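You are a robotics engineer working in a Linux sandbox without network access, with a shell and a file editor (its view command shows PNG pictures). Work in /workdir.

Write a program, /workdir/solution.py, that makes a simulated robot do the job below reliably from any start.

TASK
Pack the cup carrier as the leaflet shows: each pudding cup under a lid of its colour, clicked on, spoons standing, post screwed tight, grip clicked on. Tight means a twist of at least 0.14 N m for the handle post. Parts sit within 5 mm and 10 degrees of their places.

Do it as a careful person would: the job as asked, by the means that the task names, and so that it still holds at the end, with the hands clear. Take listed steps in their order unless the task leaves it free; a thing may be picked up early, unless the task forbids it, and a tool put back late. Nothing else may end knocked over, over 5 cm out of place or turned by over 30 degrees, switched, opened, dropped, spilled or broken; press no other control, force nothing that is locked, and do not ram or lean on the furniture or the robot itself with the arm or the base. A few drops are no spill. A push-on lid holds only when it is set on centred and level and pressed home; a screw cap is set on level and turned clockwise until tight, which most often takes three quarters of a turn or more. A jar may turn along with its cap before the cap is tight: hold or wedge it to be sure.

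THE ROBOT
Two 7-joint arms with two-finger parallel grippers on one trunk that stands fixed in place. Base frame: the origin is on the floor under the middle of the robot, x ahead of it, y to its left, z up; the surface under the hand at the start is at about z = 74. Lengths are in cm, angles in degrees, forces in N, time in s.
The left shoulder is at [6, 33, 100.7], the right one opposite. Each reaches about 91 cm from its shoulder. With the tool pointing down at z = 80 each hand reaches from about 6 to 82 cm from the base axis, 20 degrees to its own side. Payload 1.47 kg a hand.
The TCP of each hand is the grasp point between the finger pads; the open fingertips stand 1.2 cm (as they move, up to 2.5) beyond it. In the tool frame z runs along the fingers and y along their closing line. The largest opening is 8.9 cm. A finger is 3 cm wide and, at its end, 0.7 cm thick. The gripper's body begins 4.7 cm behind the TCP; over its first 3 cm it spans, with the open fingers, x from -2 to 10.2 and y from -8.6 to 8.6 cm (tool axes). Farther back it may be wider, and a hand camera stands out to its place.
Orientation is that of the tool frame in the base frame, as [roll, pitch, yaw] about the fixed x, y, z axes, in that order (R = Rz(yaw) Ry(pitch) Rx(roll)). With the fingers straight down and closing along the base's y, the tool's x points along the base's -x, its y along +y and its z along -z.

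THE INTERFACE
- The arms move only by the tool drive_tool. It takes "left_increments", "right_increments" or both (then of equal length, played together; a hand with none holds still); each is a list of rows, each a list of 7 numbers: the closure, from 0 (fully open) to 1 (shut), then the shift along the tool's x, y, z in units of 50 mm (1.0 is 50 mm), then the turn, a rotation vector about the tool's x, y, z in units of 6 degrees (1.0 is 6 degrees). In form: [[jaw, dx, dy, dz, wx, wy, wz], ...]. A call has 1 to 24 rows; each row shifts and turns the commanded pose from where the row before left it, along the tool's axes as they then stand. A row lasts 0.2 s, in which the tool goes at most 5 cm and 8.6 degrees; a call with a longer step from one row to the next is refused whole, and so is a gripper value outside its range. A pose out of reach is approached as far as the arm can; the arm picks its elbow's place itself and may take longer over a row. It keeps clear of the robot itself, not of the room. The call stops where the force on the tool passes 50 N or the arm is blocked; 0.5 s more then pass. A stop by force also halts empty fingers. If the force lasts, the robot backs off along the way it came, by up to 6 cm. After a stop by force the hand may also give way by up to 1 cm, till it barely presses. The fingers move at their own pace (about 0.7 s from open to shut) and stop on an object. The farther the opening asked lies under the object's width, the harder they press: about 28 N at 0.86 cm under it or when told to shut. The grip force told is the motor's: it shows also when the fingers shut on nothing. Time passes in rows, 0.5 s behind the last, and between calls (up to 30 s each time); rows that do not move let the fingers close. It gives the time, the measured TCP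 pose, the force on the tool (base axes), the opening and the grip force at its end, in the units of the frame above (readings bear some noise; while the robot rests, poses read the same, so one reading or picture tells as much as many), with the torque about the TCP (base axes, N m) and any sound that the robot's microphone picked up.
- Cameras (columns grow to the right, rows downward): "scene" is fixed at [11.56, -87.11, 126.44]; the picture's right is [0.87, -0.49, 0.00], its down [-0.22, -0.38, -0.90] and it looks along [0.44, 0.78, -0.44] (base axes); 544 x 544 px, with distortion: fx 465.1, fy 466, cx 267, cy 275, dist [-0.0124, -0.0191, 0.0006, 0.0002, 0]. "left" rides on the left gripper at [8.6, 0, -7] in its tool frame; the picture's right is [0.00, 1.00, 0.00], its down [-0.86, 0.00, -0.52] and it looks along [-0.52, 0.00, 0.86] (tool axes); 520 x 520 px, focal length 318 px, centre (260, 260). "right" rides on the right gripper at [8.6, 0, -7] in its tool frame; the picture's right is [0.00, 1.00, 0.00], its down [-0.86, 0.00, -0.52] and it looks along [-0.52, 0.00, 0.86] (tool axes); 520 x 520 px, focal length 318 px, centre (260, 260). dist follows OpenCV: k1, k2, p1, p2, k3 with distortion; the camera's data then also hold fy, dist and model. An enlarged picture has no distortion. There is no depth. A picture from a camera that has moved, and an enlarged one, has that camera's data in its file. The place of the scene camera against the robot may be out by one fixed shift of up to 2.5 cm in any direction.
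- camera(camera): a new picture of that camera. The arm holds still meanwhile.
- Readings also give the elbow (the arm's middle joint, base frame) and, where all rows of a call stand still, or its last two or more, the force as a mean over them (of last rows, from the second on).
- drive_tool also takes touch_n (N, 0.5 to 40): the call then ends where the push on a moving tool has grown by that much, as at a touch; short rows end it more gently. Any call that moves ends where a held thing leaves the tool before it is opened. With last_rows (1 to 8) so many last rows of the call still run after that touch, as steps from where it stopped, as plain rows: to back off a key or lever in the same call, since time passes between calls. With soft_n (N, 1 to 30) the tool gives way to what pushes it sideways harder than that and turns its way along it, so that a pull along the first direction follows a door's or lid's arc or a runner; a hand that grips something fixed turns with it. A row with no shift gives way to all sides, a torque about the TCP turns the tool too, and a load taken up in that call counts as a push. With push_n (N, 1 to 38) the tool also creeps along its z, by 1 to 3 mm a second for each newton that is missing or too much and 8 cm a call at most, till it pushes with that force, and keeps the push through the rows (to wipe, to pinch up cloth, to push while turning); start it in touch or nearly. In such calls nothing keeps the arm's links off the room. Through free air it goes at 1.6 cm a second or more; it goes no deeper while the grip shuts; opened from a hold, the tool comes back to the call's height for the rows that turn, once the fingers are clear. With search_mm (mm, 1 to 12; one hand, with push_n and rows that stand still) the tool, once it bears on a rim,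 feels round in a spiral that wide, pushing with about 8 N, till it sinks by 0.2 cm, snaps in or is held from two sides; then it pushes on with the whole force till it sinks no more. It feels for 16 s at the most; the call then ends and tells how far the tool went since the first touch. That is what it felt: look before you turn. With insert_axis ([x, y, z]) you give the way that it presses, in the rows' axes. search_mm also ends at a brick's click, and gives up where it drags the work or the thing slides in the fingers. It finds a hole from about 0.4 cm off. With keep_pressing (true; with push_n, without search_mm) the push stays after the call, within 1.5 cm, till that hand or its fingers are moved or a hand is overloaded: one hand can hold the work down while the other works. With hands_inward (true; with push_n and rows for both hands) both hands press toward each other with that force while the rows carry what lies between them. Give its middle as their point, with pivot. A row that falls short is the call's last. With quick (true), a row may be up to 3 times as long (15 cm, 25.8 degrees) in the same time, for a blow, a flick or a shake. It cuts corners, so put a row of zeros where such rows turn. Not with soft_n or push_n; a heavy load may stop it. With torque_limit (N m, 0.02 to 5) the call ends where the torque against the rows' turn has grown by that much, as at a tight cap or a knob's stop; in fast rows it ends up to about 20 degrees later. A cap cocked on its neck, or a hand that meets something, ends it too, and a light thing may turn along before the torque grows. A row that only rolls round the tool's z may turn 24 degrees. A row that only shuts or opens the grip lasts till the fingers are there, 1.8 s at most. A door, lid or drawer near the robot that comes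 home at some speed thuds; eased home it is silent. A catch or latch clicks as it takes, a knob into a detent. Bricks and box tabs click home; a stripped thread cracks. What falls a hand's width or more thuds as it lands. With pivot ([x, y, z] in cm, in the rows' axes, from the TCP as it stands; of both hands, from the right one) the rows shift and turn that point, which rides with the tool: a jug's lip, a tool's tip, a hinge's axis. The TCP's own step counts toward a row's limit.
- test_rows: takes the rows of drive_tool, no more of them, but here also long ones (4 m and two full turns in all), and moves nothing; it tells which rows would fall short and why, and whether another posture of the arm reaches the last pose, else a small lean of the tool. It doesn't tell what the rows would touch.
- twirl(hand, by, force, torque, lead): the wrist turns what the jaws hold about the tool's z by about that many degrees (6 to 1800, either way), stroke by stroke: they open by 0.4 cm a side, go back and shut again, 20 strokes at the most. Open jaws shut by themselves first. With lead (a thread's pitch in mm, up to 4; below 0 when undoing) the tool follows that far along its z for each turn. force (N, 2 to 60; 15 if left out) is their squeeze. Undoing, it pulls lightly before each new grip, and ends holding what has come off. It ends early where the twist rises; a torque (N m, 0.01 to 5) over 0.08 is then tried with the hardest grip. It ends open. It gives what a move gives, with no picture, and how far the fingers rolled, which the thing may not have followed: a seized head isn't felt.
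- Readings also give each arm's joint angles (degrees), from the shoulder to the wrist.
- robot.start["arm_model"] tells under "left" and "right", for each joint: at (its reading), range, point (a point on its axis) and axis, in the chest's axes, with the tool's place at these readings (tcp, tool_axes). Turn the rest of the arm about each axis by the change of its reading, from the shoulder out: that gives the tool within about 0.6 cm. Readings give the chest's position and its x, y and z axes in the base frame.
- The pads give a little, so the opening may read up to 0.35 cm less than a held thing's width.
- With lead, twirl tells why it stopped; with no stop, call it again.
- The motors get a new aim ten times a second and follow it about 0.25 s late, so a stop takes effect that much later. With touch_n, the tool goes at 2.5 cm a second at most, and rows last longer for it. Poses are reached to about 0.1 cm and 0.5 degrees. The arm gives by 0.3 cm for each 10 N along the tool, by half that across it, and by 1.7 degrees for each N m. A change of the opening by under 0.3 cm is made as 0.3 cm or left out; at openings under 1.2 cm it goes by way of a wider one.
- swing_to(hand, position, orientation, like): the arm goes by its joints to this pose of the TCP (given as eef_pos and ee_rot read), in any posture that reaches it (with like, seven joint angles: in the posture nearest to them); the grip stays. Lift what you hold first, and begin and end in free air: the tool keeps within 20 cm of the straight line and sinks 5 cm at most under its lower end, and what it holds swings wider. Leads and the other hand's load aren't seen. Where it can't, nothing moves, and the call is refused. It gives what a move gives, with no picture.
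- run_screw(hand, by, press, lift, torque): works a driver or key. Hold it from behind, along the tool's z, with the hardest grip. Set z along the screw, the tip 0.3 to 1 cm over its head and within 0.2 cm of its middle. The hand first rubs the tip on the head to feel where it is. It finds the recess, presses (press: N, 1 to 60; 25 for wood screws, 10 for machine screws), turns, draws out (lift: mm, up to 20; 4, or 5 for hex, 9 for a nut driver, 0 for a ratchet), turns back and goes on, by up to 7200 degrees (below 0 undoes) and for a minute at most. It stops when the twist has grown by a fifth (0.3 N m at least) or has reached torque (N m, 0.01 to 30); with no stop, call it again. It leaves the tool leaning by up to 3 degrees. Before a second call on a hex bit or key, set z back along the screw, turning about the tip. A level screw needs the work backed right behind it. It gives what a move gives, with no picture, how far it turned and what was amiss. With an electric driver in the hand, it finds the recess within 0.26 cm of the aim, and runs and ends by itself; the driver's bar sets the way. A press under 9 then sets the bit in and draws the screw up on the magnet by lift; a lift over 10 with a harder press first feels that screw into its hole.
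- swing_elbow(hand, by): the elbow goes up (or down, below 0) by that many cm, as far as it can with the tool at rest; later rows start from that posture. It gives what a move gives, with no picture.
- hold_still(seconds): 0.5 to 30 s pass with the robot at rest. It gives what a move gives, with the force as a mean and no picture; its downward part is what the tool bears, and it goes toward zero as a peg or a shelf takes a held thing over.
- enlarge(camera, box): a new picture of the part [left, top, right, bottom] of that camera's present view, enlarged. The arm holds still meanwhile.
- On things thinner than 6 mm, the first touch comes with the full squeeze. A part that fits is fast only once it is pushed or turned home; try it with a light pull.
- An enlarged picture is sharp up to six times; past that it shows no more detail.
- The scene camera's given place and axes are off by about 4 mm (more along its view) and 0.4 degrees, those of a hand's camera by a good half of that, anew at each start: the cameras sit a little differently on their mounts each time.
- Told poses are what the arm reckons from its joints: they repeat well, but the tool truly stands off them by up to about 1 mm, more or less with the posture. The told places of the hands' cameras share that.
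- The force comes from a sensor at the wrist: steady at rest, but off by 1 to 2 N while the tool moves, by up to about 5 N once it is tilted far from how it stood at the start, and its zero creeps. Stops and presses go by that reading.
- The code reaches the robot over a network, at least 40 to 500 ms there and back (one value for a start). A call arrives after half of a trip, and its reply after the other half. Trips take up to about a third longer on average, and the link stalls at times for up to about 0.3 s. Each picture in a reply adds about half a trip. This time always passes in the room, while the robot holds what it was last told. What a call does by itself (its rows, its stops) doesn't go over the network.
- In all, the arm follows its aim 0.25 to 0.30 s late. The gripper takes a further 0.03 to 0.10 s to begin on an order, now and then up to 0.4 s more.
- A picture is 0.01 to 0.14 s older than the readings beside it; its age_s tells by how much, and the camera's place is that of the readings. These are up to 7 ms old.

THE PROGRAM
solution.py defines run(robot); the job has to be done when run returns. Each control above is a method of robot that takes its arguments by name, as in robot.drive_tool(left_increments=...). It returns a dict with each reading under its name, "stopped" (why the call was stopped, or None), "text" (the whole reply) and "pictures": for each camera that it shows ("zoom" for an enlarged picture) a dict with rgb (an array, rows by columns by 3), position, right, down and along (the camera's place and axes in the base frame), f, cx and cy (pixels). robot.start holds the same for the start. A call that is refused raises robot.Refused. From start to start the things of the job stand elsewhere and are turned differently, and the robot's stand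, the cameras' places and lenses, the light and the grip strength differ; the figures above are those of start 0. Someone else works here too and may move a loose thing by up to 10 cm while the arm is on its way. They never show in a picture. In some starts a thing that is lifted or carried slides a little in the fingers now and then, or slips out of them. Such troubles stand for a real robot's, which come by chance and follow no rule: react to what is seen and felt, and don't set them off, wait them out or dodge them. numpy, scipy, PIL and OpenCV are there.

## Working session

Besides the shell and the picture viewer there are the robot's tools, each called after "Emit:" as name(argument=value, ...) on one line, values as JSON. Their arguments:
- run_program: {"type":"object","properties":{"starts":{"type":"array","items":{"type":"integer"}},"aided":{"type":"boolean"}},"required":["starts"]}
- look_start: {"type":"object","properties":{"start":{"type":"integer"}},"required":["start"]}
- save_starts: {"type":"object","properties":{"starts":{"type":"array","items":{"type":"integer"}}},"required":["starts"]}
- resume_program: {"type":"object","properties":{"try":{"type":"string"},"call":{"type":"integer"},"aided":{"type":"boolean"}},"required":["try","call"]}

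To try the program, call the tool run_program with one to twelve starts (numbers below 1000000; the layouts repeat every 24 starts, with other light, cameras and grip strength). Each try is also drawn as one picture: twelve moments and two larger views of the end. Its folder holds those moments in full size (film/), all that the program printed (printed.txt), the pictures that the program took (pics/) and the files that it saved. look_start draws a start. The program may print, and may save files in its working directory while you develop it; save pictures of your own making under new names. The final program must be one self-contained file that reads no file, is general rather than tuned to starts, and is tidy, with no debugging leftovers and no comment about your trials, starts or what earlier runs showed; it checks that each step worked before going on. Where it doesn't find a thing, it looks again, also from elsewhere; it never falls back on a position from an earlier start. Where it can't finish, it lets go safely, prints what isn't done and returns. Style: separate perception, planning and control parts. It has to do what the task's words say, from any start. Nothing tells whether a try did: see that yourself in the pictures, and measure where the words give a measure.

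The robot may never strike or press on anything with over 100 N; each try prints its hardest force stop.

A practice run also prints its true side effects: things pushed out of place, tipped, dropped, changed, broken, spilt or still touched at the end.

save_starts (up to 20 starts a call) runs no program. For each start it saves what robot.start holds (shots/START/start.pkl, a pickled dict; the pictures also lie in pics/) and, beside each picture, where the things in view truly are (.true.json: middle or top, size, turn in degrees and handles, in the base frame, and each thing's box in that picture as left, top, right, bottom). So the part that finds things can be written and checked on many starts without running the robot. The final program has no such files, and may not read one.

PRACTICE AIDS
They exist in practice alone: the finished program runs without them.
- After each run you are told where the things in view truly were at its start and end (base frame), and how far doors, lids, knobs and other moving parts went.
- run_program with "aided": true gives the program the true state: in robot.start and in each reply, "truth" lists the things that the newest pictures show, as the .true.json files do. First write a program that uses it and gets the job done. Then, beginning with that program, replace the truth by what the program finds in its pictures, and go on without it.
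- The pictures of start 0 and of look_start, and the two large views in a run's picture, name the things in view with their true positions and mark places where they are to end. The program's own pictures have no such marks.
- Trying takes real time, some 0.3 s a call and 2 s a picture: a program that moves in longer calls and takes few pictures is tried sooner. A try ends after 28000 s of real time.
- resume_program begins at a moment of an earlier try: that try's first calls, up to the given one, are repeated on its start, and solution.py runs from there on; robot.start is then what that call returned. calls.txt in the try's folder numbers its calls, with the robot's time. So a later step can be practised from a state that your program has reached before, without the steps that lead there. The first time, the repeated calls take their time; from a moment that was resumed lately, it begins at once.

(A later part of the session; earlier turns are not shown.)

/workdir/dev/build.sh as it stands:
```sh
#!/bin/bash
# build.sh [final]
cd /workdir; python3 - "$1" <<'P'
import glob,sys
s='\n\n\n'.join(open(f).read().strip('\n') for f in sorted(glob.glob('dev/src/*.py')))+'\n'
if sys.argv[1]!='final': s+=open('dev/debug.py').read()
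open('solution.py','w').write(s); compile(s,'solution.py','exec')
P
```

```bash
cd /workdir/dev; for k in 8 9; do sed -n '/FLIP/,$p' ../runs/027_start$k/log.txt | grep -v "untwist" | cut -c1-170; echo; done | grep -v "label\|feel short 0\.[0-3]\|feel short -0"
```

```text
  87 FLIP pink lid[ 70.7 -42.8  76.4] t0 y0 s0.95 0.018690489973136222
  91   track pink lid[ 70.8 -42.8  76.4] t0 y0 s0.95 moved [ 0.02 -0.03 -0.  ]   [no truth]
  98   load shift [0.   0.04 0.13] rot [-0.   1.1  0. ] s0.95 n87  [no truth]
 111   load shift [-0.07 -0.12  0.26] rot [-0.1  0.8  0. ] s0.99 n91  [no truth]
 116   feel short 0.43 lateral [ 0.12 -0.07] F [-0.1 -0.3  0.7]
 119   track pink lid[60.5 12.  76.4] t179 y168 s1.00 LYING moved [-0.05 -0.04 -0.  ]   [no truth]
 119   forget pink lid[60.5 12.  76.4] t179 y168 s1.00 LYING
 119 FLIP pink cup[51.9 13.3 78.1] t0 y82 s0.99 0.025630116941949617
 122   track pink cup[51.8 13.3 78.1] t0 y82 s1.00 moved [-0.08 -0.03 -0.  ]   [err [-0.06  0.07  0.  ] tilt 0 yawerr 2]
 129   load shift [-0.06 -0.13 -0.01] rot [-0.  0. -0.] s0.99 n97  [err [-0.15  0.03 -0.  ] tilt 90 yawerr 15]
 144   load shift [ 0.06 -0.01  0.47] rot [-0.1  0.2  0. ] s1.00 n100  [err [0.02 0.06 0.07] tilt 179 yawerr 100]
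 149   feel short 0.42 lateral [0.07 0.  ] F [-0.1 -0.3  0. ]
 152   track pink cup[55.2 14.3 78.1] t180 y-14 s0.99 LYING moved [0.01 0.04 0.  ]   [err [0.13 0.05 0.02] tilt 180 yawerr -18]
 152   forget pink cup[55.2 14.3 78.1] t180 y-14 s0.99 LYING
 152 FLIP grip[ 54.9 -30.2  77.1] t0 y3 s0.80 0.01863197152270074
 156   track grip[ 55.  -30.3  77.1] t0 y4 s0.69 moved [ 0.02 -0.13 -0.  ]  
 165   load shift [-0.01  0.01  0.28] rot [-0. -0.  0.] s1.00 n70 
 178   load shift [-0.24 -0.11  0.36] rot [-0.1  1.2  0.1] s0.77 n162 
 185   track grip[54.1 14.7 77. ] t180 y47 s0.40 LYING moved [ 0.07 -0.07 -0.  ] FAILED 
 185   forget grip[54.1 14.7 77. ] t180 y47 s0.40 LYING
 185 PRINT flip trouble
 185 PRINT the grip did not stay where it was put
 227   carrier [66.01 -7.93 75.58] y-0.0 s0.97 n4519
 227   forget yellow cup[51.9 -8.5 78.1] t0 y-70 s0.99
 236   forget pink lid[63.7 11.  77.1] t1 y-0 s0.96 LYING
 245   forget pink cup[57.9 13.  78.1] t179 y5 s0.99 LYING
 252   forget grip[54.1 14.6 77.2] t178 y-66 s0.74 LYING
 252 SURVEY [6, 6, 6, 1, 1] seated 0 19s pink lid[ 47.8 -36.2  76.1] t31 y0 s1.00 LYING; yellow lid[ 47.9 -22.6  76.2] t35 y0 s1.00 LYING; pink lid[63.6 11.  77. ] t1 y-0
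 290   carrier [66.01 -7.93 75.59] y-0.0 s0.98 n4529
 290 SURVEY [6, 6, 6, 1, 1] seated 0 2s pink lid[ 47.8 -36.2  76.1] t31 y0 s1.00 LYING; yellow lid[ 47.9 -22.6  76.2] t35 y0 s1.00 LYING; pink lid[63.6 11.  77. ] t1 y-0 
 290 PLAN pink lid[63.6 11.  77. ] t1 y-0 s0.94 LYING left w5.5/7.2 c0.0 h-45 l1 -> stop [ 51. -10.  76.] t0 h-75 l0 0s clock 465
 295   track pink lid[63.7 11.  76.4] t179 y-54 s0.98 LYING moved [ 0.06 -0.07  0.96]   [no truth]
 295 PLAN handover pink lid[63.7 11.  76.4] t179 y-54 s0.98 LYING left c0.4/0.0 [ 48.   0. 104.] 0s
 298   track pink lid[63.6 11.  76.4] t179 y-54 s0.98 LYING moved [-0.03  0.04 -0.  ]   [no truth]
 305   load shift [-0.14 -0.11 -0.65] rot [ 0.   0.3 -0. ] s0.95 n81  [no truth]
 318   load shift [-0.2   0.01  0.25] rot [ 0.  -0.7  0. ] s1.00 n94  [no truth]
 322   feel short 0.62 lateral [0.03 0.03] F [ 0.2 -0.4  0.8]
 325   track pink lid[ 72.4 -43.5  76.4] t0 y120 s0.98 moved [-0.02 -0.05 -0.  ]   [no truth]
 325 PLAN handover pink cup[57.8 13.  78.1] t180 y45 s1.00 LYING left c1.5/0.0 [ 48.   0. 104.] 0s
 330   track pink cup[57.8 13.  78.1] t180 y44 s1.00 LYING moved [-0.04  0.04 -0.  ]   [err [-0.02  0.13  0.02] tilt 180 yawerr 41]
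 337   load shift [-0.07 -0.03  0.01] rot [-0.  -0.1 -0. ] s0.89 n103  [err [-0.1   0.03 -0.03] tilt 90 yawerr -72]
 352   load shift [ 0.05 -0.05 -0.01] rot [ 0.  0. -0.] s0.96 n96  [err [0.01 0.04 0.03] tilt 1 yawerr 3]
 358   feel short 0.83 lateral [0.26 0.09] F [ 0.2 -0.3  0.7]
 361   track pink cup[ 56.1 -28.7  78.1] t0 y-0 s0.98 moved [ 0.   -0.29  0.  ]   [err [-0.01  0.1   0.  ] tilt 0 yawerr 5]
 361 PLAN handover grip[54.1 14.6 77.2] t177 y130 s0.64 LYING right c0.4/0.8 [ 48.   0. 104.] 0s
 364   track grip[54.1 14.6 77.2] t177 y129 s0.53 LYING moved [-0.04  0.02 -0.  ]  
 372   load shift [-0.19 -0.    0.48] rot [ 0.   1.9 -0.1] s0.63 n104 
 386   load shift [-0.26 -0.1   0.49] rot [-0.1  3.2  0.2] s0.99 n120 
 392   feel short 0.52 lateral [0.07 0.01] F [-0.5 -0.2  0.7]
 395   track grip[57.6 13.6 77.1] t0 y-1 s0.53 moved [ 0.18  0.04 -0.  ]  
 395 PRINT The carrier is packed.
 397 END clock 646.1 real 829 cpu 45

  84 FLIP pink lid[ 63.5 -35.2  76.3] t0 y0 s0.96 0.018693807618981526
  87   track pink lid[ 63.4 -35.3  76.3] t0 y0 s0.97 moved [-0.07 -0.06 -0.  ]   [no truth]
  94   load shift [-0.13  0.07  0.  ] rot [0.  0.1 0. ] s0.92 n92  [no truth]
 107   load shift [-0.    0.03  0.05] rot [ 0.   1.3 -0. ] s0.99 n92  [no truth]
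 113   feel short 0.50 lateral [-0.01  0.01] F [ 0.2 -0.3 -0.4]
 116   track pink lid[59.3 18.9 76.4] t180 y-169 s0.98 LYING moved [ 0.44 -0.68 -0.  ]   [no truth]
 116   forget pink lid[59.3 18.9 76.4] t180 y-169 s0.98 LYING
 116 FLIP pink cup[50.9 -1.4 78.1] t0 y-50 s0.97 0.01481404823978483
 119   track pink cup[51.  -1.3 78.1] t0 y-50 s0.99 moved [0.09 0.09 0.  ]   [err [ 0.11  0.03 -0.05] tilt 0 yawerr 0]
 126   load shift [-0.02 -0.   -0.01] rot [-0. -0. -0.] s0.98 n96  [err [ 0.05 -0.05  0.02] tilt 90 yawerr 0]
 140   load shift [0.08 0.16 0.01] rot [-0.  -0.1  0. ] s0.95 n101  [err [-0.04 -0.17  0.07] tilt 179 yawerr -16]
 146   feel short 0.48 lateral [0.   0.01] F [-0.2  0.1  0.4]
 149   track pink cup[ 64.1 -29.2  78.1] t180 y-58 s1.00 LYING moved [-0.01  0.03 -0.  ]   [err [-0.07 -0.19  0.03] tilt 180 yawerr -88]
 149   forget pink cup[ 64.1 -29.2  78.1] t180 y-58 s1.00 LYING
 149 FLIP grip[ 70.1 -39.6  77.1] t0 y23 s0.70 0.0186332170269576
 152   track grip[ 70.  -39.5  77.1] t0 y23 s0.65 moved [-0.1   0.04 -0.  ]  
 159   load shift [-0.14 -0.01  0.01] rot [ 0.   0.2 -0.1] s0.93 n67 
 173   load shift [0.1  0.1  0.24] rot [-0.  -3.4  0.1] s0.75 n165 
 179   feel short 1.41 lateral [ 0.42 -0.03] F [ 0.5 -0.2 -0.6]
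 182   track grip[60.3 19.  78. ] t180 y170 s0.50 LYING moved [-0.19 -0.21  0.  ]  
 182   forget grip[60.3 19.  78. ] t180 y170 s0.50 LYING
 220   carrier [65.98 -8.02 75.58] y-0.1 s0.98 n4592
 220   forget brown cup[53.3 11.1 78.1] t0 y-118 s0.97
 280   forget pink cup[ 64.1 -29.   78.1] t179 y101 s0.99 LYING
 293   forget grip[60.5 19.3 77.1] t0 y59 s0.55
 317 SURVEY [6, 5, 6, 1, 1] seated 0 58s pink cup[ 64.1 -29.1  78.1] t179 y145 s0.96 LYING; grip[60.5 19.3 77.1] t1 y60 s0.57 LYING
 317 PLAN handover pink cup[ 64.1 -29.1  78.1] t179 y145 s0.96 LYING right c1.5/0.0 [ 48.   0. 104.] 0s
 320   track pink cup[ 64.1 -29.   78.1] t179 y145 s1.00 LYING moved [-0.02  0.03  0.  ]   [err [-0.1  -0.04 -0.01] tilt 180 yawerr 115]
 328   load shift [-0.06  0.07 -0.01] rot [-0.   0.1  0. ] s0.96 n97  [err [-0.09 -0.04 -0.05] tilt 90 yawerr -29]
 342   load shift [ 0.03  0.04 -0.01] rot [ 0.  0. -0.] s0.98 n97  [err [0.16 0.   0.01] tilt 0 yawerr 0]
 346   feel short 0.73 lateral [ 0.04 -0.01] F [ 0.9 -0.4 -0.3]
 349   track pink cup[55.9 13.5 78.1] t0 y0 s0.99 moved [-0.04  0.01  0.  ]   [err [ 0.05 -0.03 -0.05] tilt 0 yawerr 0]
 349 PRINT The carrier is packed.
 351 END clock 585.5 real 756 cpu 86
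```

```bash
cd /workdir/dev; ./build.sh
```

```text
(no output)
```

Emit:
run_program(starts=[74,75,79,82,83,84,85,86,87,88,89,91], aided=true)

```text
start 74: the program ran to its end; ended at 969 s after 645 calls; force stops 0; side effects: none; picture: runs/028_start74/film.png
truly, at the start (base frame, cm): yellow pudding cup middle [46.6, 36.8, 78.1], turned -78.0 degrees; teal sundae spoon middle [70.0, 39.0, 81.1], turned -90.0 degrees; pink pudding cup middle [61.0, 25.9, 78.1], turned 93.0 degrees; teal sundae spoon middle [70.0, 34.7, 81.1], turned -90.0 degrees; brown pudding cup middle [75.0, 39.2, 78.1], turned 4.0 degrees; teal sundae spoon middle [70.0, 30.4, 81.1], turned -90.0 degrees; brown pudding cup middle [46.2, 12.3, 78.1], turned 70.0 degrees; teal sundae spoon middle [70.0, 26.1, 81.1], turned -90.0 degrees; yellow pudding cup middle [61.8, 40.9, 78.1], turned 26.0 degrees; teal sundae spoon middle [70.0, 21.8, 81.1], turned -90.0 degrees; pink pudding cup middle [49.9, 26.2, 78.1], turned 77.0 degrees; teal sundae spoon middle [70.0, 17.5, 81.1], turned -90.0 degrees; yellow cup lid middle [62.3, -16.6, 76.4], turned -91.0 degrees; pink cup lid middle [44.3, -21.1, 76.4], turned 139.0 degrees; brown cup lid middle [58.0, -38.7, 76.1], turned -155.0 degrees; brown cup lid middle [70.5, -28.1, 76.4], turned -165.0 degrees
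truly, at the end (base frame, cm): yellow pudding cup middle [56.5, 9.9, 78.9], turned -87.0 degrees; teal sundae spoon middle [61.1, 14.1, 81.9], turned -90.0 degrees; pink pudding cup middle [56.3, 1.9, 78.9], turned -87.0 degrees; teal sundae spoon middle [53.7, 5.9, 81.9], turned -90.0 degrees; brown pudding cup middle [56.4, -6.2, 78.9], turned -86.0 degrees; teal sundae spoon middle [68.3, 5.8, 81.9], turned -91.0 degrees; brown pudding cup middle [65.4, 9.7, 78.9], turned -90.0 degrees; teal sundae spoon middle [53.6, -2.1, 81.9], turned -90.0 degrees; yellow pudding cup middle [65.5, 1.8, 78.9], turned -91.0 degrees; teal sundae spoon middle [60.9, -10.4, 81.9], turned -90.0 degrees; pink pudding cup middle [65.4, -6.3, 78.9], turned -91.0 degrees; teal sundae spoon middle [68.2, -2.3, 81.9], turned -91.0 degrees; yellow cup lid middle [56.5, 9.9, 81.6], turned -75.0 degrees; pink cup lid middle [56.3, 1.9, 81.6], turned 137.0 degrees; brown cup lid middle [65.4, 9.7, 81.6], turned -22.0 degrees; brown cup lid middle [56.4, -6.2, 81.6], turned -135.0 degrees
The carrier is packed.

start 75: the program ran to its end; ended at 1419 s after 832 calls; force stops 0; side effects: none; picture: runs/028_start75/film.png
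truly, at the start (base frame, cm): yellow pudding cup middle [54.0, 19.0, 78.1], turned -90.0 degrees; teal sundae spoon middle [75.0, 29.0, 81.1], turned -90.0 degrees; pink pudding cup middle [62.0, 10.3, 78.1], turned -114.0 degrees; teal sundae spoon middle [75.0, 24.7, 81.1], turned -90.0 degrees; brown pudding cup middle [51.9, 36.6, 76.2], turned 12.0 degrees; teal sundae spoon middle [75.0, 20.4, 81.1], turned -90.0 degrees; brown pudding cup middle [85.2, 21.7, 76.2], turned -91.0 degrees; teal sundae spoon middle [75.0, 16.1, 81.1], turned -90.0 degrees; yellow pudding cup middle [65.1, 23.0, 78.1], turned -145.0 degrees; teal sundae spoon middle [75.0, 11.8, 81.1], turned -90.0 degrees; pink pudding cup middle [52.5, 5.3, 78.1], turned -119.0 degrees; teal sundae spoon middle [75.0, 7.5, 81.1], turned -90.0 degrees; yellow cup lid middle [49.3, -3.7, 76.4], turned -92.0 degrees; pink cup lid middle [65.2, -45.6, 76.4], turned 154.0 degrees; brown cup lid middle [53.0, -43.9, 76.4], turned 125.0 degrees; brown cup lid middle [82.2, -44.6, 76.1], turned -24.0 degrees
truly, at the end (base frame, cm): yellow pudding cup middle [61.6, 0.0, 78.9], turned -90.0 degrees; teal sundae spoon middle [66.0, -20.2, 81.9], turned -89.0 degrees; pink pudding cup middle [70.5, -15.9, 78.9], turned -89.0 degrees; teal sundae spoon middle [58.7, -4.0, 81.9], turned -90.0 degrees; brown pudding cup middle [70.6, 0.0, 78.9], turned -90.0 degrees; teal sundae spoon middle [73.3, -4.0, 81.9], turned -89.0 degrees; brown pudding cup middle [61.4, -16.1, 78.9], turned -89.0 degrees; teal sundae spoon middle [58.6, -12.0, 81.9], turned -90.0 degrees; yellow pudding cup middle [70.6, -8.1, 78.9], turned -90.0 degrees; teal sundae spoon middle [73.3, -12.1, 81.9], turned -90.0 degrees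; pink pudding cup middle [61.5, -8.0, 78.9], turned -92.0 degrees; teal sundae spoon middle [66.0, 4.2, 81.9], turned -90.0 degrees; yellow cup lid middle [61.6, 0.0, 81.6], turned 117.0 degrees; pink cup lid middle [70.5, -15.9, 81.6], turned 19.0 degrees; brown cup lid middle [61.4, -16.1, 81.6], turned 154.0 degrees; brown cup lid middle [70.6, 0.0, 81.6], turned -52.0 degrees
The carrier is packed.

start 79: the program ran to its end; ended at 1127 s after 802 calls; force stops 0; side effects: none; picture: runs/028_start79/film.png
truly, at the start (base frame, cm): yellow pudding cup middle [59.8, 1.8, 78.1], turned 167.0 degrees; teal sundae spoon middle [70.0, 19.0, 81.1], turned -90.0 degrees; pink pudding cup middle [80.8, 20.8, 76.2], turned 87.0 degrees; teal sundae spoon middle [70.0, 14.7, 81.1], turned -90.0 degrees; brown pudding cup middle [50.7, 13.8, 78.1], turned -52.0 degrees; teal sundae spoon middle [70.0, 10.4, 81.1], turned -90.0 degrees; brown pudding cup middle [58.5, 9.0, 78.1], turned -90.0 degrees; teal sundae spoon middle [70.0, 6.1, 81.1], turned -90.0 degrees; yellow pudding cup middle [59.5, 21.0, 78.1], turned -134.0 degrees; teal sundae spoon middle [70.0, 1.8, 81.1], turned -90.0 degrees; pink pudding cup middle [45.4, 0.7, 78.1], turned 124.0 degrees; teal sundae spoon middle [70.0, -2.5, 81.1], turned -90.0 degrees; yellow cup lid middle [58.5, -36.5, 76.4], turned -90.0 degrees; pink cup lid middle [59.5, -45.4, 76.4], turned 93.0 degrees; brown cup lid middle [73.0, -58.6, 76.1], turned 108.0 degrees; brown cup lid middle [47.2, -46.7, 76.4], turned -114.0 degrees
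truly, at the end (base frame, cm): yellow pudding cup middle [56.4, -10.2, 78.9], turned -90.0 degrees; teal sundae spoon middle [60.9, -5.9, 81.9], turned -90.0 degrees; pink pudding cup middle [56.4, -18.1, 78.9], turned -89.0 degrees; teal sundae spoon middle [53.6, -14.1, 81.9], turned -90.0 degrees; brown pudding cup middle [65.5, -10.1, 78.9], turned -89.0 degrees; teal sundae spoon middle [68.3, -14.1, 81.9], turned -90.0 degrees; brown pudding cup middle [56.5, -26.1, 78.9], turned -91.0 degrees; teal sundae spoon middle [53.6, -22.1, 81.9], turned -90.0 degrees; yellow pudding cup middle [65.5, -18.0, 78.9], turned -94.0 degrees; teal sundae spoon middle [60.7, -30.6, 82.0], turned -89.0 degrees; pink pudding cup middle [65.4, -26.2, 78.9], turned -87.0 degrees; teal sundae spoon middle [68.2, -22.1, 81.9], turned -90.0 degrees; yellow cup lid middle [65.5, -18.0, 81.6], turned -89.0 degrees; pink cup lid middle [65.4, -26.2, 81.6], turned 94.0 degrees; brown cup lid middle [56.5, -26.1, 81.6], turned 117.0 degrees; brown cup lid middle [65.5, -10.1, 81.6], turned -115.0 degrees
The carrier is packed.

start 82: the program ran to its end; ended at 3513 s after 1870 calls; force stops 0; side effects: none; picture: runs/028_start82/film.png
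truly, at the start (base frame, cm): yellow pudding cup middle [68.0, 17.1, 78.1], turned 2.0 degrees; teal sundae spoon middle [75.0, 34.0, 81.1], turned -90.0 degrees; pink pudding cup middle [49.8, 4.7, 78.1], turned 117.0 degrees; teal sundae spoon middle [75.0, 29.7, 81.1], turned -90.0 degrees; brown pudding cup middle [51.4, 23.6, 78.1], turned 45.0 degrees; teal sundae spoon middle [75.0, 25.4, 81.1], turned -90.0 degrees; brown pudding cup middle [60.6, 25.4, 78.1], turned -11.0 degrees; teal sundae spoon middle [75.0, 21.1, 81.1], turned -90.0 degrees; yellow pudding cup middle [86.2, 34.8, 76.3], turned -100.0 degrees; teal sundae spoon middle [75.0, 16.8, 81.1], turned -90.0 degrees; pink pudding cup middle [57.3, 35.3, 78.1], turned -163.0 degrees; teal sundae spoon middle [75.0, 12.5, 81.1], turned -90.0 degrees; yellow cup lid middle [52.9, -31.1, 76.4], turned 103.0 degrees; pink cup lid middle [47.8, -11.4, 76.1], turned -112.0 degrees; brown cup lid middle [62.5, -23.3, 76.4], turned 8.0 degrees; brown cup lid middle [73.3, -44.0, 76.0], turned -109.0 degrees
truly, at the end (base frame, cm): yellow pudding cup middle [61.5, 4.9, 78.9], turned -89.0 degrees; teal sundae spoon middle [66.0, 9.2, 81.9], turned -90.0 degrees; pink pudding cup middle [61.6, -3.1, 78.9], turned -92.0 degrees; teal sundae spoon middle [59.0, 0.8, 82.0], turned -90.0 degrees; brown pudding cup middle [70.6, 4.9, 78.9], turned -91.0 degrees; teal sundae spoon middle [73.3, 1.1, 81.9], turned -90.0 degrees; brown pudding cup middle [61.5, -11.1, 78.9], turned -91.0 degrees; teal sundae spoon middle [58.7, -7.0, 81.9], turned -90.0 degrees; yellow pudding cup middle [70.6, -3.1, 78.9], turned -88.0 degrees; teal sundae spoon middle [66.1, -15.2, 81.9], turned -89.0 degrees; pink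 pudding cup middle [70.5, -11.0, 78.9], turned -90.0 degrees; teal sundae spoon middle [73.4, -7.0, 81.9], turned -90.0 degrees; yellow cup lid middle [61.5, 4.9, 81.6], turned 103.0 degrees; pink cup lid middle [61.6, -3.1, 81.6], turned 11.0 degrees; brown cup lid middle [61.5, -11.1, 81.6], turned 6.0 degrees; brown cup lid middle [70.6, 4.9, 81.6], turned -23.0 degrees
Stopped: too much went wrong. Not done: post at (0, 0); grip at (0, 0).

start 83: the program ran to its end; ended at 1266 s after 774 calls; force stops 0; side effects: none; picture: runs/028_start83/film.png
truly, at the start (base frame, cm): yellow pudding cup middle [49.4, 19.5, 78.1], turned 80.0 degrees; teal sundae spoon middle [75.0, 29.0, 81.1], turned -90.0 degrees; pink pudding cup middle [51.8, -8.4, 78.1], turned 37.0 degrees; teal sundae spoon middle [75.0, 24.7, 81.1], turned -90.0 degrees; brown pudding cup middle [59.9, 37.5, 76.3], turned 0.0 degrees; teal sundae spoon middle [75.0, 20.4, 81.1], turned -90.0 degrees; brown pudding cup middle [61.1, 19.7, 78.1], turned -107.0 degrees; teal sundae spoon middle [75.0, 16.1, 81.1], turned -90.0 degrees; yellow pudding cup middle [51.7, 0.9, 78.1], turned -20.0 degrees; teal sundae spoon middle [75.0, 11.8, 81.1], turned -90.0 degrees; pink pudding cup middle [55.0, 11.9, 78.1], turned -105.0 degrees; teal sundae spoon middle [75.0, 7.5, 81.1], turned -90.0 degrees; yellow cup lid middle [79.9, -35.6, 76.4], turned -172.0 degrees; pink cup lid middle [55.0, -33.2, 76.4], turned -112.0 degrees; brown cup lid middle [65.3, -44.9, 76.4], turned 70.0 degrees; brown cup lid middle [55.2, -46.3, 76.4], turned 50.0 degrees
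truly, at the end (base frame, cm): yellow pudding cup middle [70.4, -8.2, 78.9], turned -88.0 degrees; teal sundae spoon middle [65.8, -20.3, 81.9], turned -89.0 degrees; pink pudding cup middle [61.3, -8.2, 78.9], turned -87.0 degrees; teal sundae spoon middle [66.0, 4.1, 81.9], turned -90.0 degrees; brown pudding cup middle [61.3, -16.1, 78.9], turned -86.0 degrees; teal sundae spoon middle [58.7, -4.1, 81.9], turned -90.0 degrees; brown pudding cup middle [70.5, -0.2, 78.9], turned -90.0 degrees; teal sundae spoon middle [73.2, -4.2, 81.9], turned -91.0 degrees; yellow pudding cup middle [61.5, -0.1, 78.9], turned -89.0 degrees; teal sundae spoon middle [58.5, -12.1, 81.9], turned -90.0 degrees; pink pudding cup middle [70.4, -16.1, 78.9], turned -91.0 degrees; teal sundae spoon middle [73.2, -12.2, 81.9], turned -90.0 degrees; yellow cup lid middle [61.5, -0.1, 81.6], turned 113.0 degrees; pink cup lid middle [61.3, -8.2, 81.6], turned -89.0 degrees; brown cup lid middle [70.5, -0.2, 81.6], turned 160.0 degrees; brown cup lid middle [61.3, -16.1, 81.6], turned 51.0 degrees
The carrier is packed.

start 84: the program ran to its end; ended at 1097 s after 639 calls; force stops 0; side effects: none; picture: runs/028_start84/film.png
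truly, at the start (base frame, cm): yellow pudding cup middle [60.3, 24.8, 78.1], turned 19.0 degrees; teal sundae spoon middle [70.0, 39.0, 81.1], turned -90.0 degrees; pink pudding cup middle [46.0, 20.7, 78.1], turned 62.0 degrees; teal sundae spoon middle [70.0, 34.7, 81.1], turned -90.0 degrees; brown pudding cup middle [49.0, 37.5, 78.1], turned -90.0 degrees; teal sundae spoon middle [70.0, 30.4, 81.1], turned -90.0 degrees; brown pudding cup middle [76.0, 46.9, 76.2], turned -5.0 degrees; teal sundae spoon middle [70.0, 26.1, 81.1], turned -90.0 degrees; yellow pudding cup middle [58.9, 40.3, 78.1], turned 134.0 degrees; teal sundae spoon middle [70.0, 21.8, 81.1], turned -90.0 degrees; pink pudding cup middle [46.2, 5.9, 78.1], turned -154.0 degrees; teal sundae spoon middle [70.0, 17.5, 81.1], turned -90.0 degrees; yellow cup lid middle [44.1, -5.2, 76.4], turned -37.0 degrees; pink cup lid middle [42.7, -27.4, 76.0], turned -167.0 degrees; brown cup lid middle [62.9, -21.9, 76.4], turned 170.0 degrees; brown cup lid middle [50.6, -36.9, 76.4], turned 96.0 degrees
truly, at the end (base frame, cm): yellow pudding cup middle [65.6, 2.1, 78.9], turned -92.0 degrees; teal sundae spoon middle [61.1, 14.3, 81.9], turned -90.0 degrees; pink pudding cup middle [65.5, -6.0, 78.9], turned -88.0 degrees; teal sundae spoon middle [53.7, 6.1, 81.9], turned -90.0 degrees; brown pudding cup middle [56.6, -6.0, 78.9], turned -92.0 degrees; teal sundae spoon middle [68.3, 6.2, 81.9], turned -91.0 degrees; brown pudding cup middle [65.6, 10.1, 78.9], turned -88.0 degrees; teal sundae spoon middle [53.7, -2.3, 82.0], turned -91.0 degrees; yellow pudding cup middle [56.5, 10.0, 78.9], turned -94.0 degrees; teal sundae spoon middle [61.1, -10.1, 81.9], turned -90.0 degrees; pink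 pudding cup middle [56.4, 2.1, 78.9], turned -92.0 degrees; teal sundae spoon middle [68.3, -1.9, 81.9], turned -90.0 degrees; yellow cup lid middle [56.5, 10.0, 81.6], turned -36.0 degrees; pink cup lid middle [56.4, 2.1, 81.6], turned -43.0 degrees; brown cup lid middle [65.6, 10.1, 81.6], turned -145.0 degrees; brown cup lid middle [56.6, -6.0, 81.6], turned 111.0 degrees
The carrier is packed.

start 85: the program ran to its end; ended at 3339 s after 1826 calls; force stops 0; side effects: none; picture: runs/028_start85/film.png
truly, at the start (base frame, cm): yellow pudding cup middle [80.7, 21.2, 76.2], turned -93.0 degrees; teal sundae spoon middle [70.0, 19.0, 81.1], turned -90.0 degrees; pink pudding cup middle [55.0, 25.9, 76.2], turned 1.0 degrees; teal sundae spoon middle [70.0, 14.7, 81.1], turned -90.0 degrees; brown pudding cup middle [46.4, 11.9, 78.1], turned -129.0 degrees; teal sundae spoon middle [70.0, 10.4, 81.1], turned -90.0 degrees; brown pudding cup middle [55.4, 9.6, 78.1], turned 107.0 degrees; teal sundae spoon middle [70.0, 6.1, 81.1], turned -90.0 degrees; yellow pudding cup middle [44.9, -11.5, 78.1], turned 28.0 degrees; teal sundae spoon middle [70.0, 1.8, 81.1], turned -90.0 degrees; pink pudding cup middle [65.4, 21.6, 78.1], turned 169.0 degrees; teal sundae spoon middle [70.0, -2.5, 81.1], turned -90.0 degrees; yellow cup lid middle [46.3, -21.2, 76.4], turned -108.0 degrees; pink cup lid middle [77.1, -45.9, 76.2], turned 179.0 degrees; brown cup lid middle [60.6, -54.6, 76.4], turned 105.0 degrees; brown cup lid middle [45.1, -51.9, 76.4], turned -96.0 degrees
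truly, at the end (base frame, cm): yellow pudding cup middle [65.0, -18.4, 78.9], turned -89.0 degrees; teal sundae spoon middle [60.3, -6.2, 81.9], turned -89.0 degrees; pink pudding cup middle [65.1, -26.4, 78.9], turned -90.0 degrees; teal sundae spoon middle [53.1, -14.4, 81.9], turned -90.0 degrees; brown pudding cup middle [56.0, -26.5, 78.9], turned -90.0 degrees; teal sundae spoon middle [67.8, -14.3, 81.9], turned -89.0 degrees; brown pudding cup middle [64.9, -10.4, 78.9], turned -88.0 degrees; teal sundae spoon middle [53.1, -22.5, 81.9], turned -89.0 degrees; yellow pudding cup middle [55.9, -10.5, 78.9], turned -89.0 degrees; teal sundae spoon middle [60.7, -30.6, 81.9], turned -89.0 degrees; pink pudding cup middle [55.9, -18.5, 78.9], turned -88.0 degrees; teal sundae spoon middle [67.6, -22.6, 82.0], turned -90.0 degrees; yellow cup lid middle [65.0, -18.4, 81.6], turned -107.0 degrees; pink cup lid middle [55.9, -18.5, 81.6], turned -114.0 degrees; brown cup lid middle [64.9, -10.4, 81.6], turned 120.0 degrees; brown cup lid middle [56.0, -26.5, 81.6], turned -94.0 degrees
Stopped: too much went wrong. Not done: post at (0, 0); grip at (0, 0).

start 86: the program ran to its end; ended at 1016 s after 692 calls; force stops 0; side effects: none; picture: runs/028_start86/film.png
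truly, at the start (base frame, cm): yellow pudding cup middle [40.2, -13.8, 78.1], turned 63.0 degrees; teal sundae spoon middle [65.0, 24.0, 81.1], turned -90.0 degrees; pink pudding cup middle [38.7, 14.4, 78.1], turned 70.0 degrees; teal sundae spoon middle [65.0, 19.7, 81.1], turned -90.0 degrees; brown pudding cup middle [42.1, 26.2, 78.1], turned 176.0 degrees; teal sundae spoon middle [65.0, 15.4, 81.1], turned -90.0 degrees; brown pudding cup middle [50.8, 13.1, 78.1], turned -98.0 degrees; teal sundae spoon middle [65.0, 11.1, 81.1], turned -90.0 degrees; yellow pudding cup middle [56.4, 25.5, 78.1], turned 140.0 degrees; teal sundae spoon middle [65.0, 6.8, 81.1], turned -90.0 degrees; pink pudding cup middle [70.5, 20.1, 78.1], turned -121.0 degrees; teal sundae spoon middle [65.0, 2.5, 81.1], turned -90.0 degrees; yellow cup lid middle [53.5, -31.5, 76.4], turned -90.0 degrees; pink cup lid middle [64.2, -41.1, 76.4], turned -130.0 degrees; brown cup lid middle [53.5, -48.9, 76.4], turned -90.0 degrees; brown cup lid middle [41.0, -47.0, 76.4], turned -122.0 degrees
truly, at the end (base frame, cm): yellow pudding cup middle [60.4, -12.9, 78.9], turned -87.0 degrees; teal sundae spoon middle [56.0, -0.8, 81.9], turned -90.0 degrees; pink pudding cup middle [60.6, -20.9, 78.9], turned -90.0 degrees; teal sundae spoon middle [48.7, -9.0, 81.9], turned -90.0 degrees; brown pudding cup middle [51.4, -21.0, 78.9], turned -91.0 degrees; teal sundae spoon middle [63.3, -9.0, 81.9], turned -90.0 degrees; brown pudding cup middle [60.5, -5.0, 78.9], turned -90.0 degrees; teal sundae spoon middle [48.6, -17.0, 81.9], turned -90.0 degrees; yellow pudding cup middle [51.5, -5.1, 78.9], turned -87.0 degrees; teal sundae spoon middle [56.0, -25.2, 81.9], turned -90.0 degrees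; pink pudding cup middle [51.5, -13.1, 78.9], turned -87.0 degrees; teal sundae spoon middle [63.3, -16.9, 81.9], turned -90.0 degrees; yellow cup lid middle [51.5, -5.1, 81.6], turned 1.0 degrees; pink cup lid middle [60.6, -20.9, 81.6], turned -130.0 degrees; brown cup lid middle [60.5, -5.0, 81.6], turned -45.0 degrees; brown cup lid middle [51.4, -21.0, 81.6], turned -77.0 degrees
The carrier is packed.

start 87: the program ran to its end; ended at 1664 s after 982 calls; force stops 0; side effects: none; picture: runs/028_start87/film.png
truly, at the start (base frame, cm): yellow pudding cup middle [66.6, 15.7, 78.1], turned -3.0 degrees; teal sundae spoon middle [75.0, 34.0, 81.1], turned -90.0 degrees; pink pudding cup middle [49.2, -14.1, 78.1], turned 83.0 degrees; teal sundae spoon middle [75.0, 29.7, 81.1], turned -90.0 degrees; brown pudding cup middle [87.5, 27.3, 76.2], turned -55.0 degrees; teal sundae spoon middle [75.0, 25.4, 81.1], turned -90.0 degrees; brown pudding cup middle [69.0, 28.3, 78.1], turned -153.0 degrees; teal sundae spoon middle [75.0, 21.1, 81.1], turned -90.0 degrees; yellow pudding cup middle [52.7, 23.8, 78.1], turned 132.0 degrees; teal sundae spoon middle [75.0, 16.8, 81.1], turned -90.0 degrees; pink pudding cup middle [49.5, 5.2, 78.1], turned 80.0 degrees; teal sundae spoon middle [75.0, 12.5, 81.1], turned -90.0 degrees; yellow cup lid middle [66.2, -21.8, 76.4], turned -6.0 degrees; pink cup lid middle [53.5, -31.9, 76.4], turned -32.0 degrees; brown cup lid middle [68.6, -39.3, 76.4], turned -135.0 degrees; brown cup lid middle [55.3, -40.7, 76.4], turned 0.0 degrees
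truly, at the end (base frame, cm): yellow pudding cup middle [57.7, 15.2, 78.9], turned -70.0 degrees; teal sundae spoon middle [60.4, 21.1, 82.0], turned -58.0 degrees; pink pudding cup middle [60.7, 7.8, 78.9], turned -67.0 degrees; teal sundae spoon middle [56.6, 10.4, 81.9], turned -60.0 degrees; brown pudding cup middle [63.7, 0.4, 78.9], turned -66.0 degrees; teal sundae spoon middle [70.5, 15.8, 81.9], turned -79.0 degrees; brown pudding cup middle [66.0, 18.7, 78.9], turned -69.0 degrees; teal sundae spoon middle [59.8, 3.1, 81.9], turned -63.0 degrees; yellow pudding cup middle [69.1, 11.2, 78.9], turned -74.0 degrees; teal sundae spoon middle [69.7, -1.5, 82.0], turned -61.0 degrees; pink pudding cup middle [72.1, 3.8, 78.9], turned -66.0 degrees; teal sundae spoon middle [73.2, 8.5, 81.9], turned -60.0 degrees; yellow cup lid middle [69.1, 11.2, 81.6], turned -76.0 degrees; pink cup lid middle [72.1, 3.8, 81.6], turned 0.0 degrees; brown cup lid middle [66.0, 18.7, 81.6], turned -38.0 degrees; brown cup lid middle [63.7, 0.4, 81.6], turned 39.0 degrees
Stopped: the carrier is nowhere to be seen. Not done: brown cup at (4.5, 8.0); yellow cup at (4.5, 0.0); pink cup at (4.5, -8.0); yellow cup at (-4.5, 8.0); pink cup at (-4.5, 0.0); brown cup at (-4.5

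start 88: the program ran to its end; ended at 1072 s after 686 calls; force stops 0; side effects: none; picture: runs/028_start88/film.png
truly, at the start (base frame, cm): yellow pudding cup middle [58.2, 9.7, 78.1], turned 14.0 degrees; teal sundae spoon middle [70.0, 24.0, 81.1], turned -90.0 degrees; pink pudding cup middle [44.0, 21.6, 78.1], turned -31.0 degrees; teal sundae spoon middle [70.0, 19.7, 81.1], turned -90.0 degrees; brown pudding cup middle [81.5, 19.8, 76.2], turned -93.0 degrees; teal sundae spoon middle [70.0, 15.4, 81.1], turned -90.0 degrees; brown pudding cup middle [59.1, 17.3, 78.1], turned 19.0 degrees; teal sundae spoon middle [70.0, 11.1, 81.1], turned -90.0 degrees; yellow pudding cup middle [52.6, 26.6, 78.1], turned 67.0 degrees; teal sundae spoon middle [70.0, 6.8, 81.1], turned -90.0 degrees; pink pudding cup middle [49.0, 12.8, 78.1], turned 147.0 degrees; teal sundae spoon middle [70.0, 2.5, 81.1], turned -90.0 degrees; yellow cup lid middle [42.9, -32.5, 76.2], turned -114.0 degrees; pink cup lid middle [75.8, -49.0, 76.4], turned -5.0 degrees; brown cup lid middle [60.1, -51.3, 76.4], turned 154.0 degrees; brown cup lid middle [50.1, -42.3, 76.4], turned 113.0 degrees
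truly, at the end (base frame, cm): yellow pudding cup middle [56.5, -4.9, 78.9], turned -87.0 degrees; teal sundae spoon middle [61.1, -0.7, 81.9], turned -90.0 degrees; pink pudding cup middle [56.5, -12.9, 78.9], turned -89.0 degrees; teal sundae spoon middle [53.7, -8.9, 81.9], turned -90.0 degrees; brown pudding cup middle [56.4, -21.0, 78.9], turned -93.0 degrees; teal sundae spoon middle [68.3, -8.8, 81.9], turned -90.0 degrees; brown pudding cup middle [65.4, -4.9, 78.9], turned -90.0 degrees; teal sundae spoon middle [54.1, -16.8, 82.0], turned -89.0 degrees; yellow pudding cup middle [65.4, -12.9, 78.9], turned -94.0 degrees; teal sundae spoon middle [61.0, -25.1, 81.9], turned -90.0 degrees; pink pudding cup middle [65.5, -20.9, 78.9], turned -92.0 degrees; teal sundae spoon middle [68.3, -16.9, 81.9], turned -90.0 degrees; yellow cup lid middle [56.5, -4.9, 81.6], turned 171.0 degrees; pink cup lid middle [56.5, -12.9, 81.6], turned 71.0 degrees; brown cup lid middle [65.4, -4.9, 81.6], turned -176.0 degrees; brown cup lid middle [56.4, -21.0, 81.6], turned 115.0 degrees
The carrier is packed.

start 89: the program ran to its end; ended at 1124 s after 666 calls; force stops 0; side effects: none; picture: runs/028_start89/film.png
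truly, at the start (base frame, cm): yellow pudding cup middle [76.2, 44.5, 76.2], turned 152.0 degrees; teal sundae spoon middle [65.0, 39.0, 81.1], turned -90.0 degrees; pink pudding cup middle [39.7, 7.9, 78.1], turned -78.0 degrees; teal sundae spoon middle [65.0, 34.7, 81.1], turned -90.0 degrees; brown pudding cup middle [39.4, 39.9, 78.1], turned -126.0 degrees; teal sundae spoon middle [65.0, 30.4, 81.1], turned -90.0 degrees; brown pudding cup middle [42.2, 27.6, 78.1], turned -169.0 degrees; teal sundae spoon middle [65.0, 26.1, 81.1], turned -90.0 degrees; yellow pudding cup middle [55.2, 39.3, 78.1], turned -166.0 degrees; teal sundae spoon middle [65.0, 21.8, 81.1], turned -90.0 degrees; pink pudding cup middle [38.8, 18.8, 78.1], turned 178.0 degrees; teal sundae spoon middle [65.0, 17.5, 81.1], turned -90.0 degrees; yellow cup lid middle [71.3, -26.9, 76.4], turned 18.0 degrees; pink cup lid middle [42.2, -27.7, 76.4], turned 147.0 degrees; brown cup lid middle [55.3, -36.5, 76.4], turned 53.0 degrees; brown cup lid middle [40.6, -38.2, 76.0], turned 135.0 degrees
truly, at the end (base frame, cm): yellow pudding cup middle [60.6, 2.0, 78.9], turned -84.0 degrees; teal sundae spoon middle [56.0, 14.2, 81.9], turned -89.0 degrees; pink pudding cup middle [51.6, 1.9, 78.9], turned -93.0 degrees; teal sundae spoon middle [48.7, 6.0, 81.9], turned -90.0 degrees; brown pudding cup middle [60.6, 9.9, 78.9], turned -93.0 degrees; teal sundae spoon middle [63.4, 6.0, 81.9], turned -90.0 degrees; brown pudding cup middle [51.5, -6.1, 78.9], turned -93.0 degrees; teal sundae spoon middle [48.7, -2.0, 81.9], turned -90.0 degrees; yellow pudding cup middle [51.6, 10.1, 78.9], turned -91.0 degrees; teal sundae spoon middle [56.0, -10.2, 81.9], turned -90.0 degrees; pink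 pudding cup middle [60.6, -6.0, 78.9], turned -91.0 degrees; teal sundae spoon middle [63.3, -2.0, 81.9], turned -90.0 degrees; yellow cup lid middle [60.6, 2.0, 81.6], turned 18.0 degrees; pink cup lid middle [60.6, -6.0, 81.6], turned 146.0 degrees; brown cup lid middle [51.5, -6.1, 81.6], turned 51.0 degrees; brown cup lid middle [60.6, 9.9, 81.6], turned -80.0 degrees
The carrier is packed.

start 91: the program ran to its end; ended at 957 s after 587 calls; force stops 0; side effects: none; picture: runs/028_start91/film.png
truly, at the start (base frame, cm): yellow pudding cup middle [39.0, 24.0, 78.1], turned -90.0 degrees; teal sundae spoon middle [60.0, 34.0, 81.1], turned -90.0 degrees; pink pudding cup middle [70.8, 30.3, 76.3], turned -104.0 degrees; teal sundae spoon middle [60.0, 29.7, 81.1], turned -90.0 degrees; brown pudding cup middle [50.4, 15.4, 78.1], turned 31.0 degrees; teal sundae spoon middle [60.0, 25.4, 81.1], turned -90.0 degrees; brown pudding cup middle [43.4, 33.0, 78.1], turned 64.0 degrees; teal sundae spoon middle [60.0, 21.1, 81.1], turned -90.0 degrees; yellow pudding cup middle [54.3, 32.0, 78.1], turned 156.0 degrees; teal sundae spoon middle [60.0, 16.8, 81.1], turned -90.0 degrees; pink pudding cup middle [37.3, 16.0, 78.1], turned -157.0 degrees; teal sundae spoon middle [60.0, 12.5, 81.1], turned -90.0 degrees; yellow cup lid middle [67.3, -37.9, 76.1], turned -66.0 degrees; pink cup lid middle [36.0, -2.1, 76.4], turned -93.0 degrees; brown cup lid middle [57.1, -40.4, 76.4], turned 38.0 degrees; brown cup lid middle [41.0, -33.0, 76.4], turned 88.0 degrees
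truly, at the end (base frame, cm): yellow pudding cup middle [55.5, -3.0, 78.9], turned -90.0 degrees; teal sundae spoon middle [50.9, 9.3, 81.9], turned -90.0 degrees; pink pudding cup middle [46.5, -3.0, 78.9], turned -88.0 degrees; teal sundae spoon middle [43.6, 1.1, 81.9], turned -90.0 degrees; brown pudding cup middle [55.5, 5.0, 78.9], turned -90.0 degrees; teal sundae spoon middle [58.3, 1.1, 81.9], turned -90.0 degrees; brown pudding cup middle [46.4, -11.0, 78.9], turned -88.0 degrees; teal sundae spoon middle [43.6, -6.9, 81.9], turned -90.0 degrees; yellow pudding cup middle [46.5, 5.1, 78.9], turned -91.0 degrees; teal sundae spoon middle [50.9, -15.2, 81.9], turned -90.0 degrees; pink pudding cup middle [55.5, -11.0, 78.9], turned -93.0 degrees; teal sundae spoon middle [58.2, -7.0, 81.9], turned -90.0 degrees; yellow cup lid middle [46.5, 5.1, 81.6], turned -64.0 degrees; pink cup lid middle [46.5, -3.0, 81.6], turned -93.0 degrees; brown cup lid middle [55.5, 5.0, 81.6], turned 53.0 degrees; brown cup lid middle [46.4, -11.0, 81.6], turned 88.0 degrees
The carrier is packed.
```

```bash
cd /workdir/dev; for k in 74 75 79 82 83 84 85 86 87 88 89 91; do echo "== $k $(tail -1 ../runs/028_start$k/log.txt)"; grep -E "PRINT|CRASH|thud" ../runs/028_start$k/log.txt | cut -c1-130 | head -7; done
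```

```text
== 74  645 END clock 969.4 real 1101 cpu 42
 149 PRINT Looking again: the pink cup is not where it was.
 643 PRINT The carrier is packed.
== 75  832 END clock 1418.5 real 1531 cpu 65
 551 PRINT Looking again: the spoon does not go down into its place.
 830 PRINT The carrier is packed.
== 79  802 END clock 1126.5 real 1290 cpu 60
 184 PRINT Looking again: the brown cup slipped from the fingers.
 277 PRINT Looking again: the pink cup slipped from the fingers.
 324 PRINT Looking again: the pink cup is not where it was.
 800 PRINT The carrier is packed.
== 82 1870 END clock 3512.9 real 3996 cpu 979
 437 PRINT Looking again: there is no way there for the left hand.
 485 PRINT Looking again: the yellow lid is not where it was.
 773 PRINT Looking again: a part has left its seat.
 890 PRINT Looking again: no way is seen to bring the next grip to its seat.
1000 PRINT Looking again: no way is seen to bring the next post to its seat.
1106 PRINT Looking again: no way is seen to bring the next post to its seat.
1214 PRINT Looking again: no way is seen to bring the next post to its seat.
== 83  774 END clock 1266.2 real 1402 cpu 50
 156 PRINT Looking again: the pink cup is not where it was.
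 546 PRINT Looking again: the spoon did not stay where it was put.
 772 PRINT The carrier is packed.
== 84  639 END clock 1096.6 real 1224 cpu 46
 208 PRINT Looking again: the yellow cup slipped from the fingers.
 637 PRINT The carrier is packed.
== 85 1826 END clock 3339.1 real 3635 cpu 791
 665 PRINT Looking again: the grip did not stay where it was put.
 785 PRINT Looking again: no way is seen to bring the next post to its seat.
 906 PRINT Looking again: no way is seen to bring the next post to its seat.
1025 PRINT Looking again: no way is seen to bring the next post to its seat.
1140 PRINT Looking again: no way is seen to bring the next post to its seat.
1256 PRINT Looking again: no way is seen to bring the next post to its seat.
1375 PRINT Looking again: no way is seen to bring the next post to its seat.
== 86  692 END clock 1015.7 real 1160 cpu 46
 126 PRINT Looking again: the yellow cup is not where it was.
 690 PRINT The carrier is packed.
== 87  982 END clock 1663.7 real 1820 cpu 151
 145 PRINT Looking again: the pink cup is not where it was.
 609 PRINT Looking again: the grip slipped from the fingers.
 728 PRINT Looking again: the carrier does not stay in its place.
 923 PRINT Looking again: the spoon is not where it was.
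 980 PRINT Stopped: the carrier is nowhere to be seen. Not done: brown cup at (4.5, 8.0); yellow cup at (4.5, 0.0); pink cup at (4
== 88  686 END clock 1072.2 real 1213 cpu 55
 434 PRINT Looking again: the yellow lid slipped from the fingers.
 684 PRINT The carrier is packed.
== 89  666 END clock 1124.0 real 1252 cpu 50
 209 PRINT Looking again: the yellow cup is not where it was.
 664 PRINT The carrier is packed.
== 91  587 END clock 957.0 real 1115 cpu 49
 585 PRINT The carrier is packed.
```

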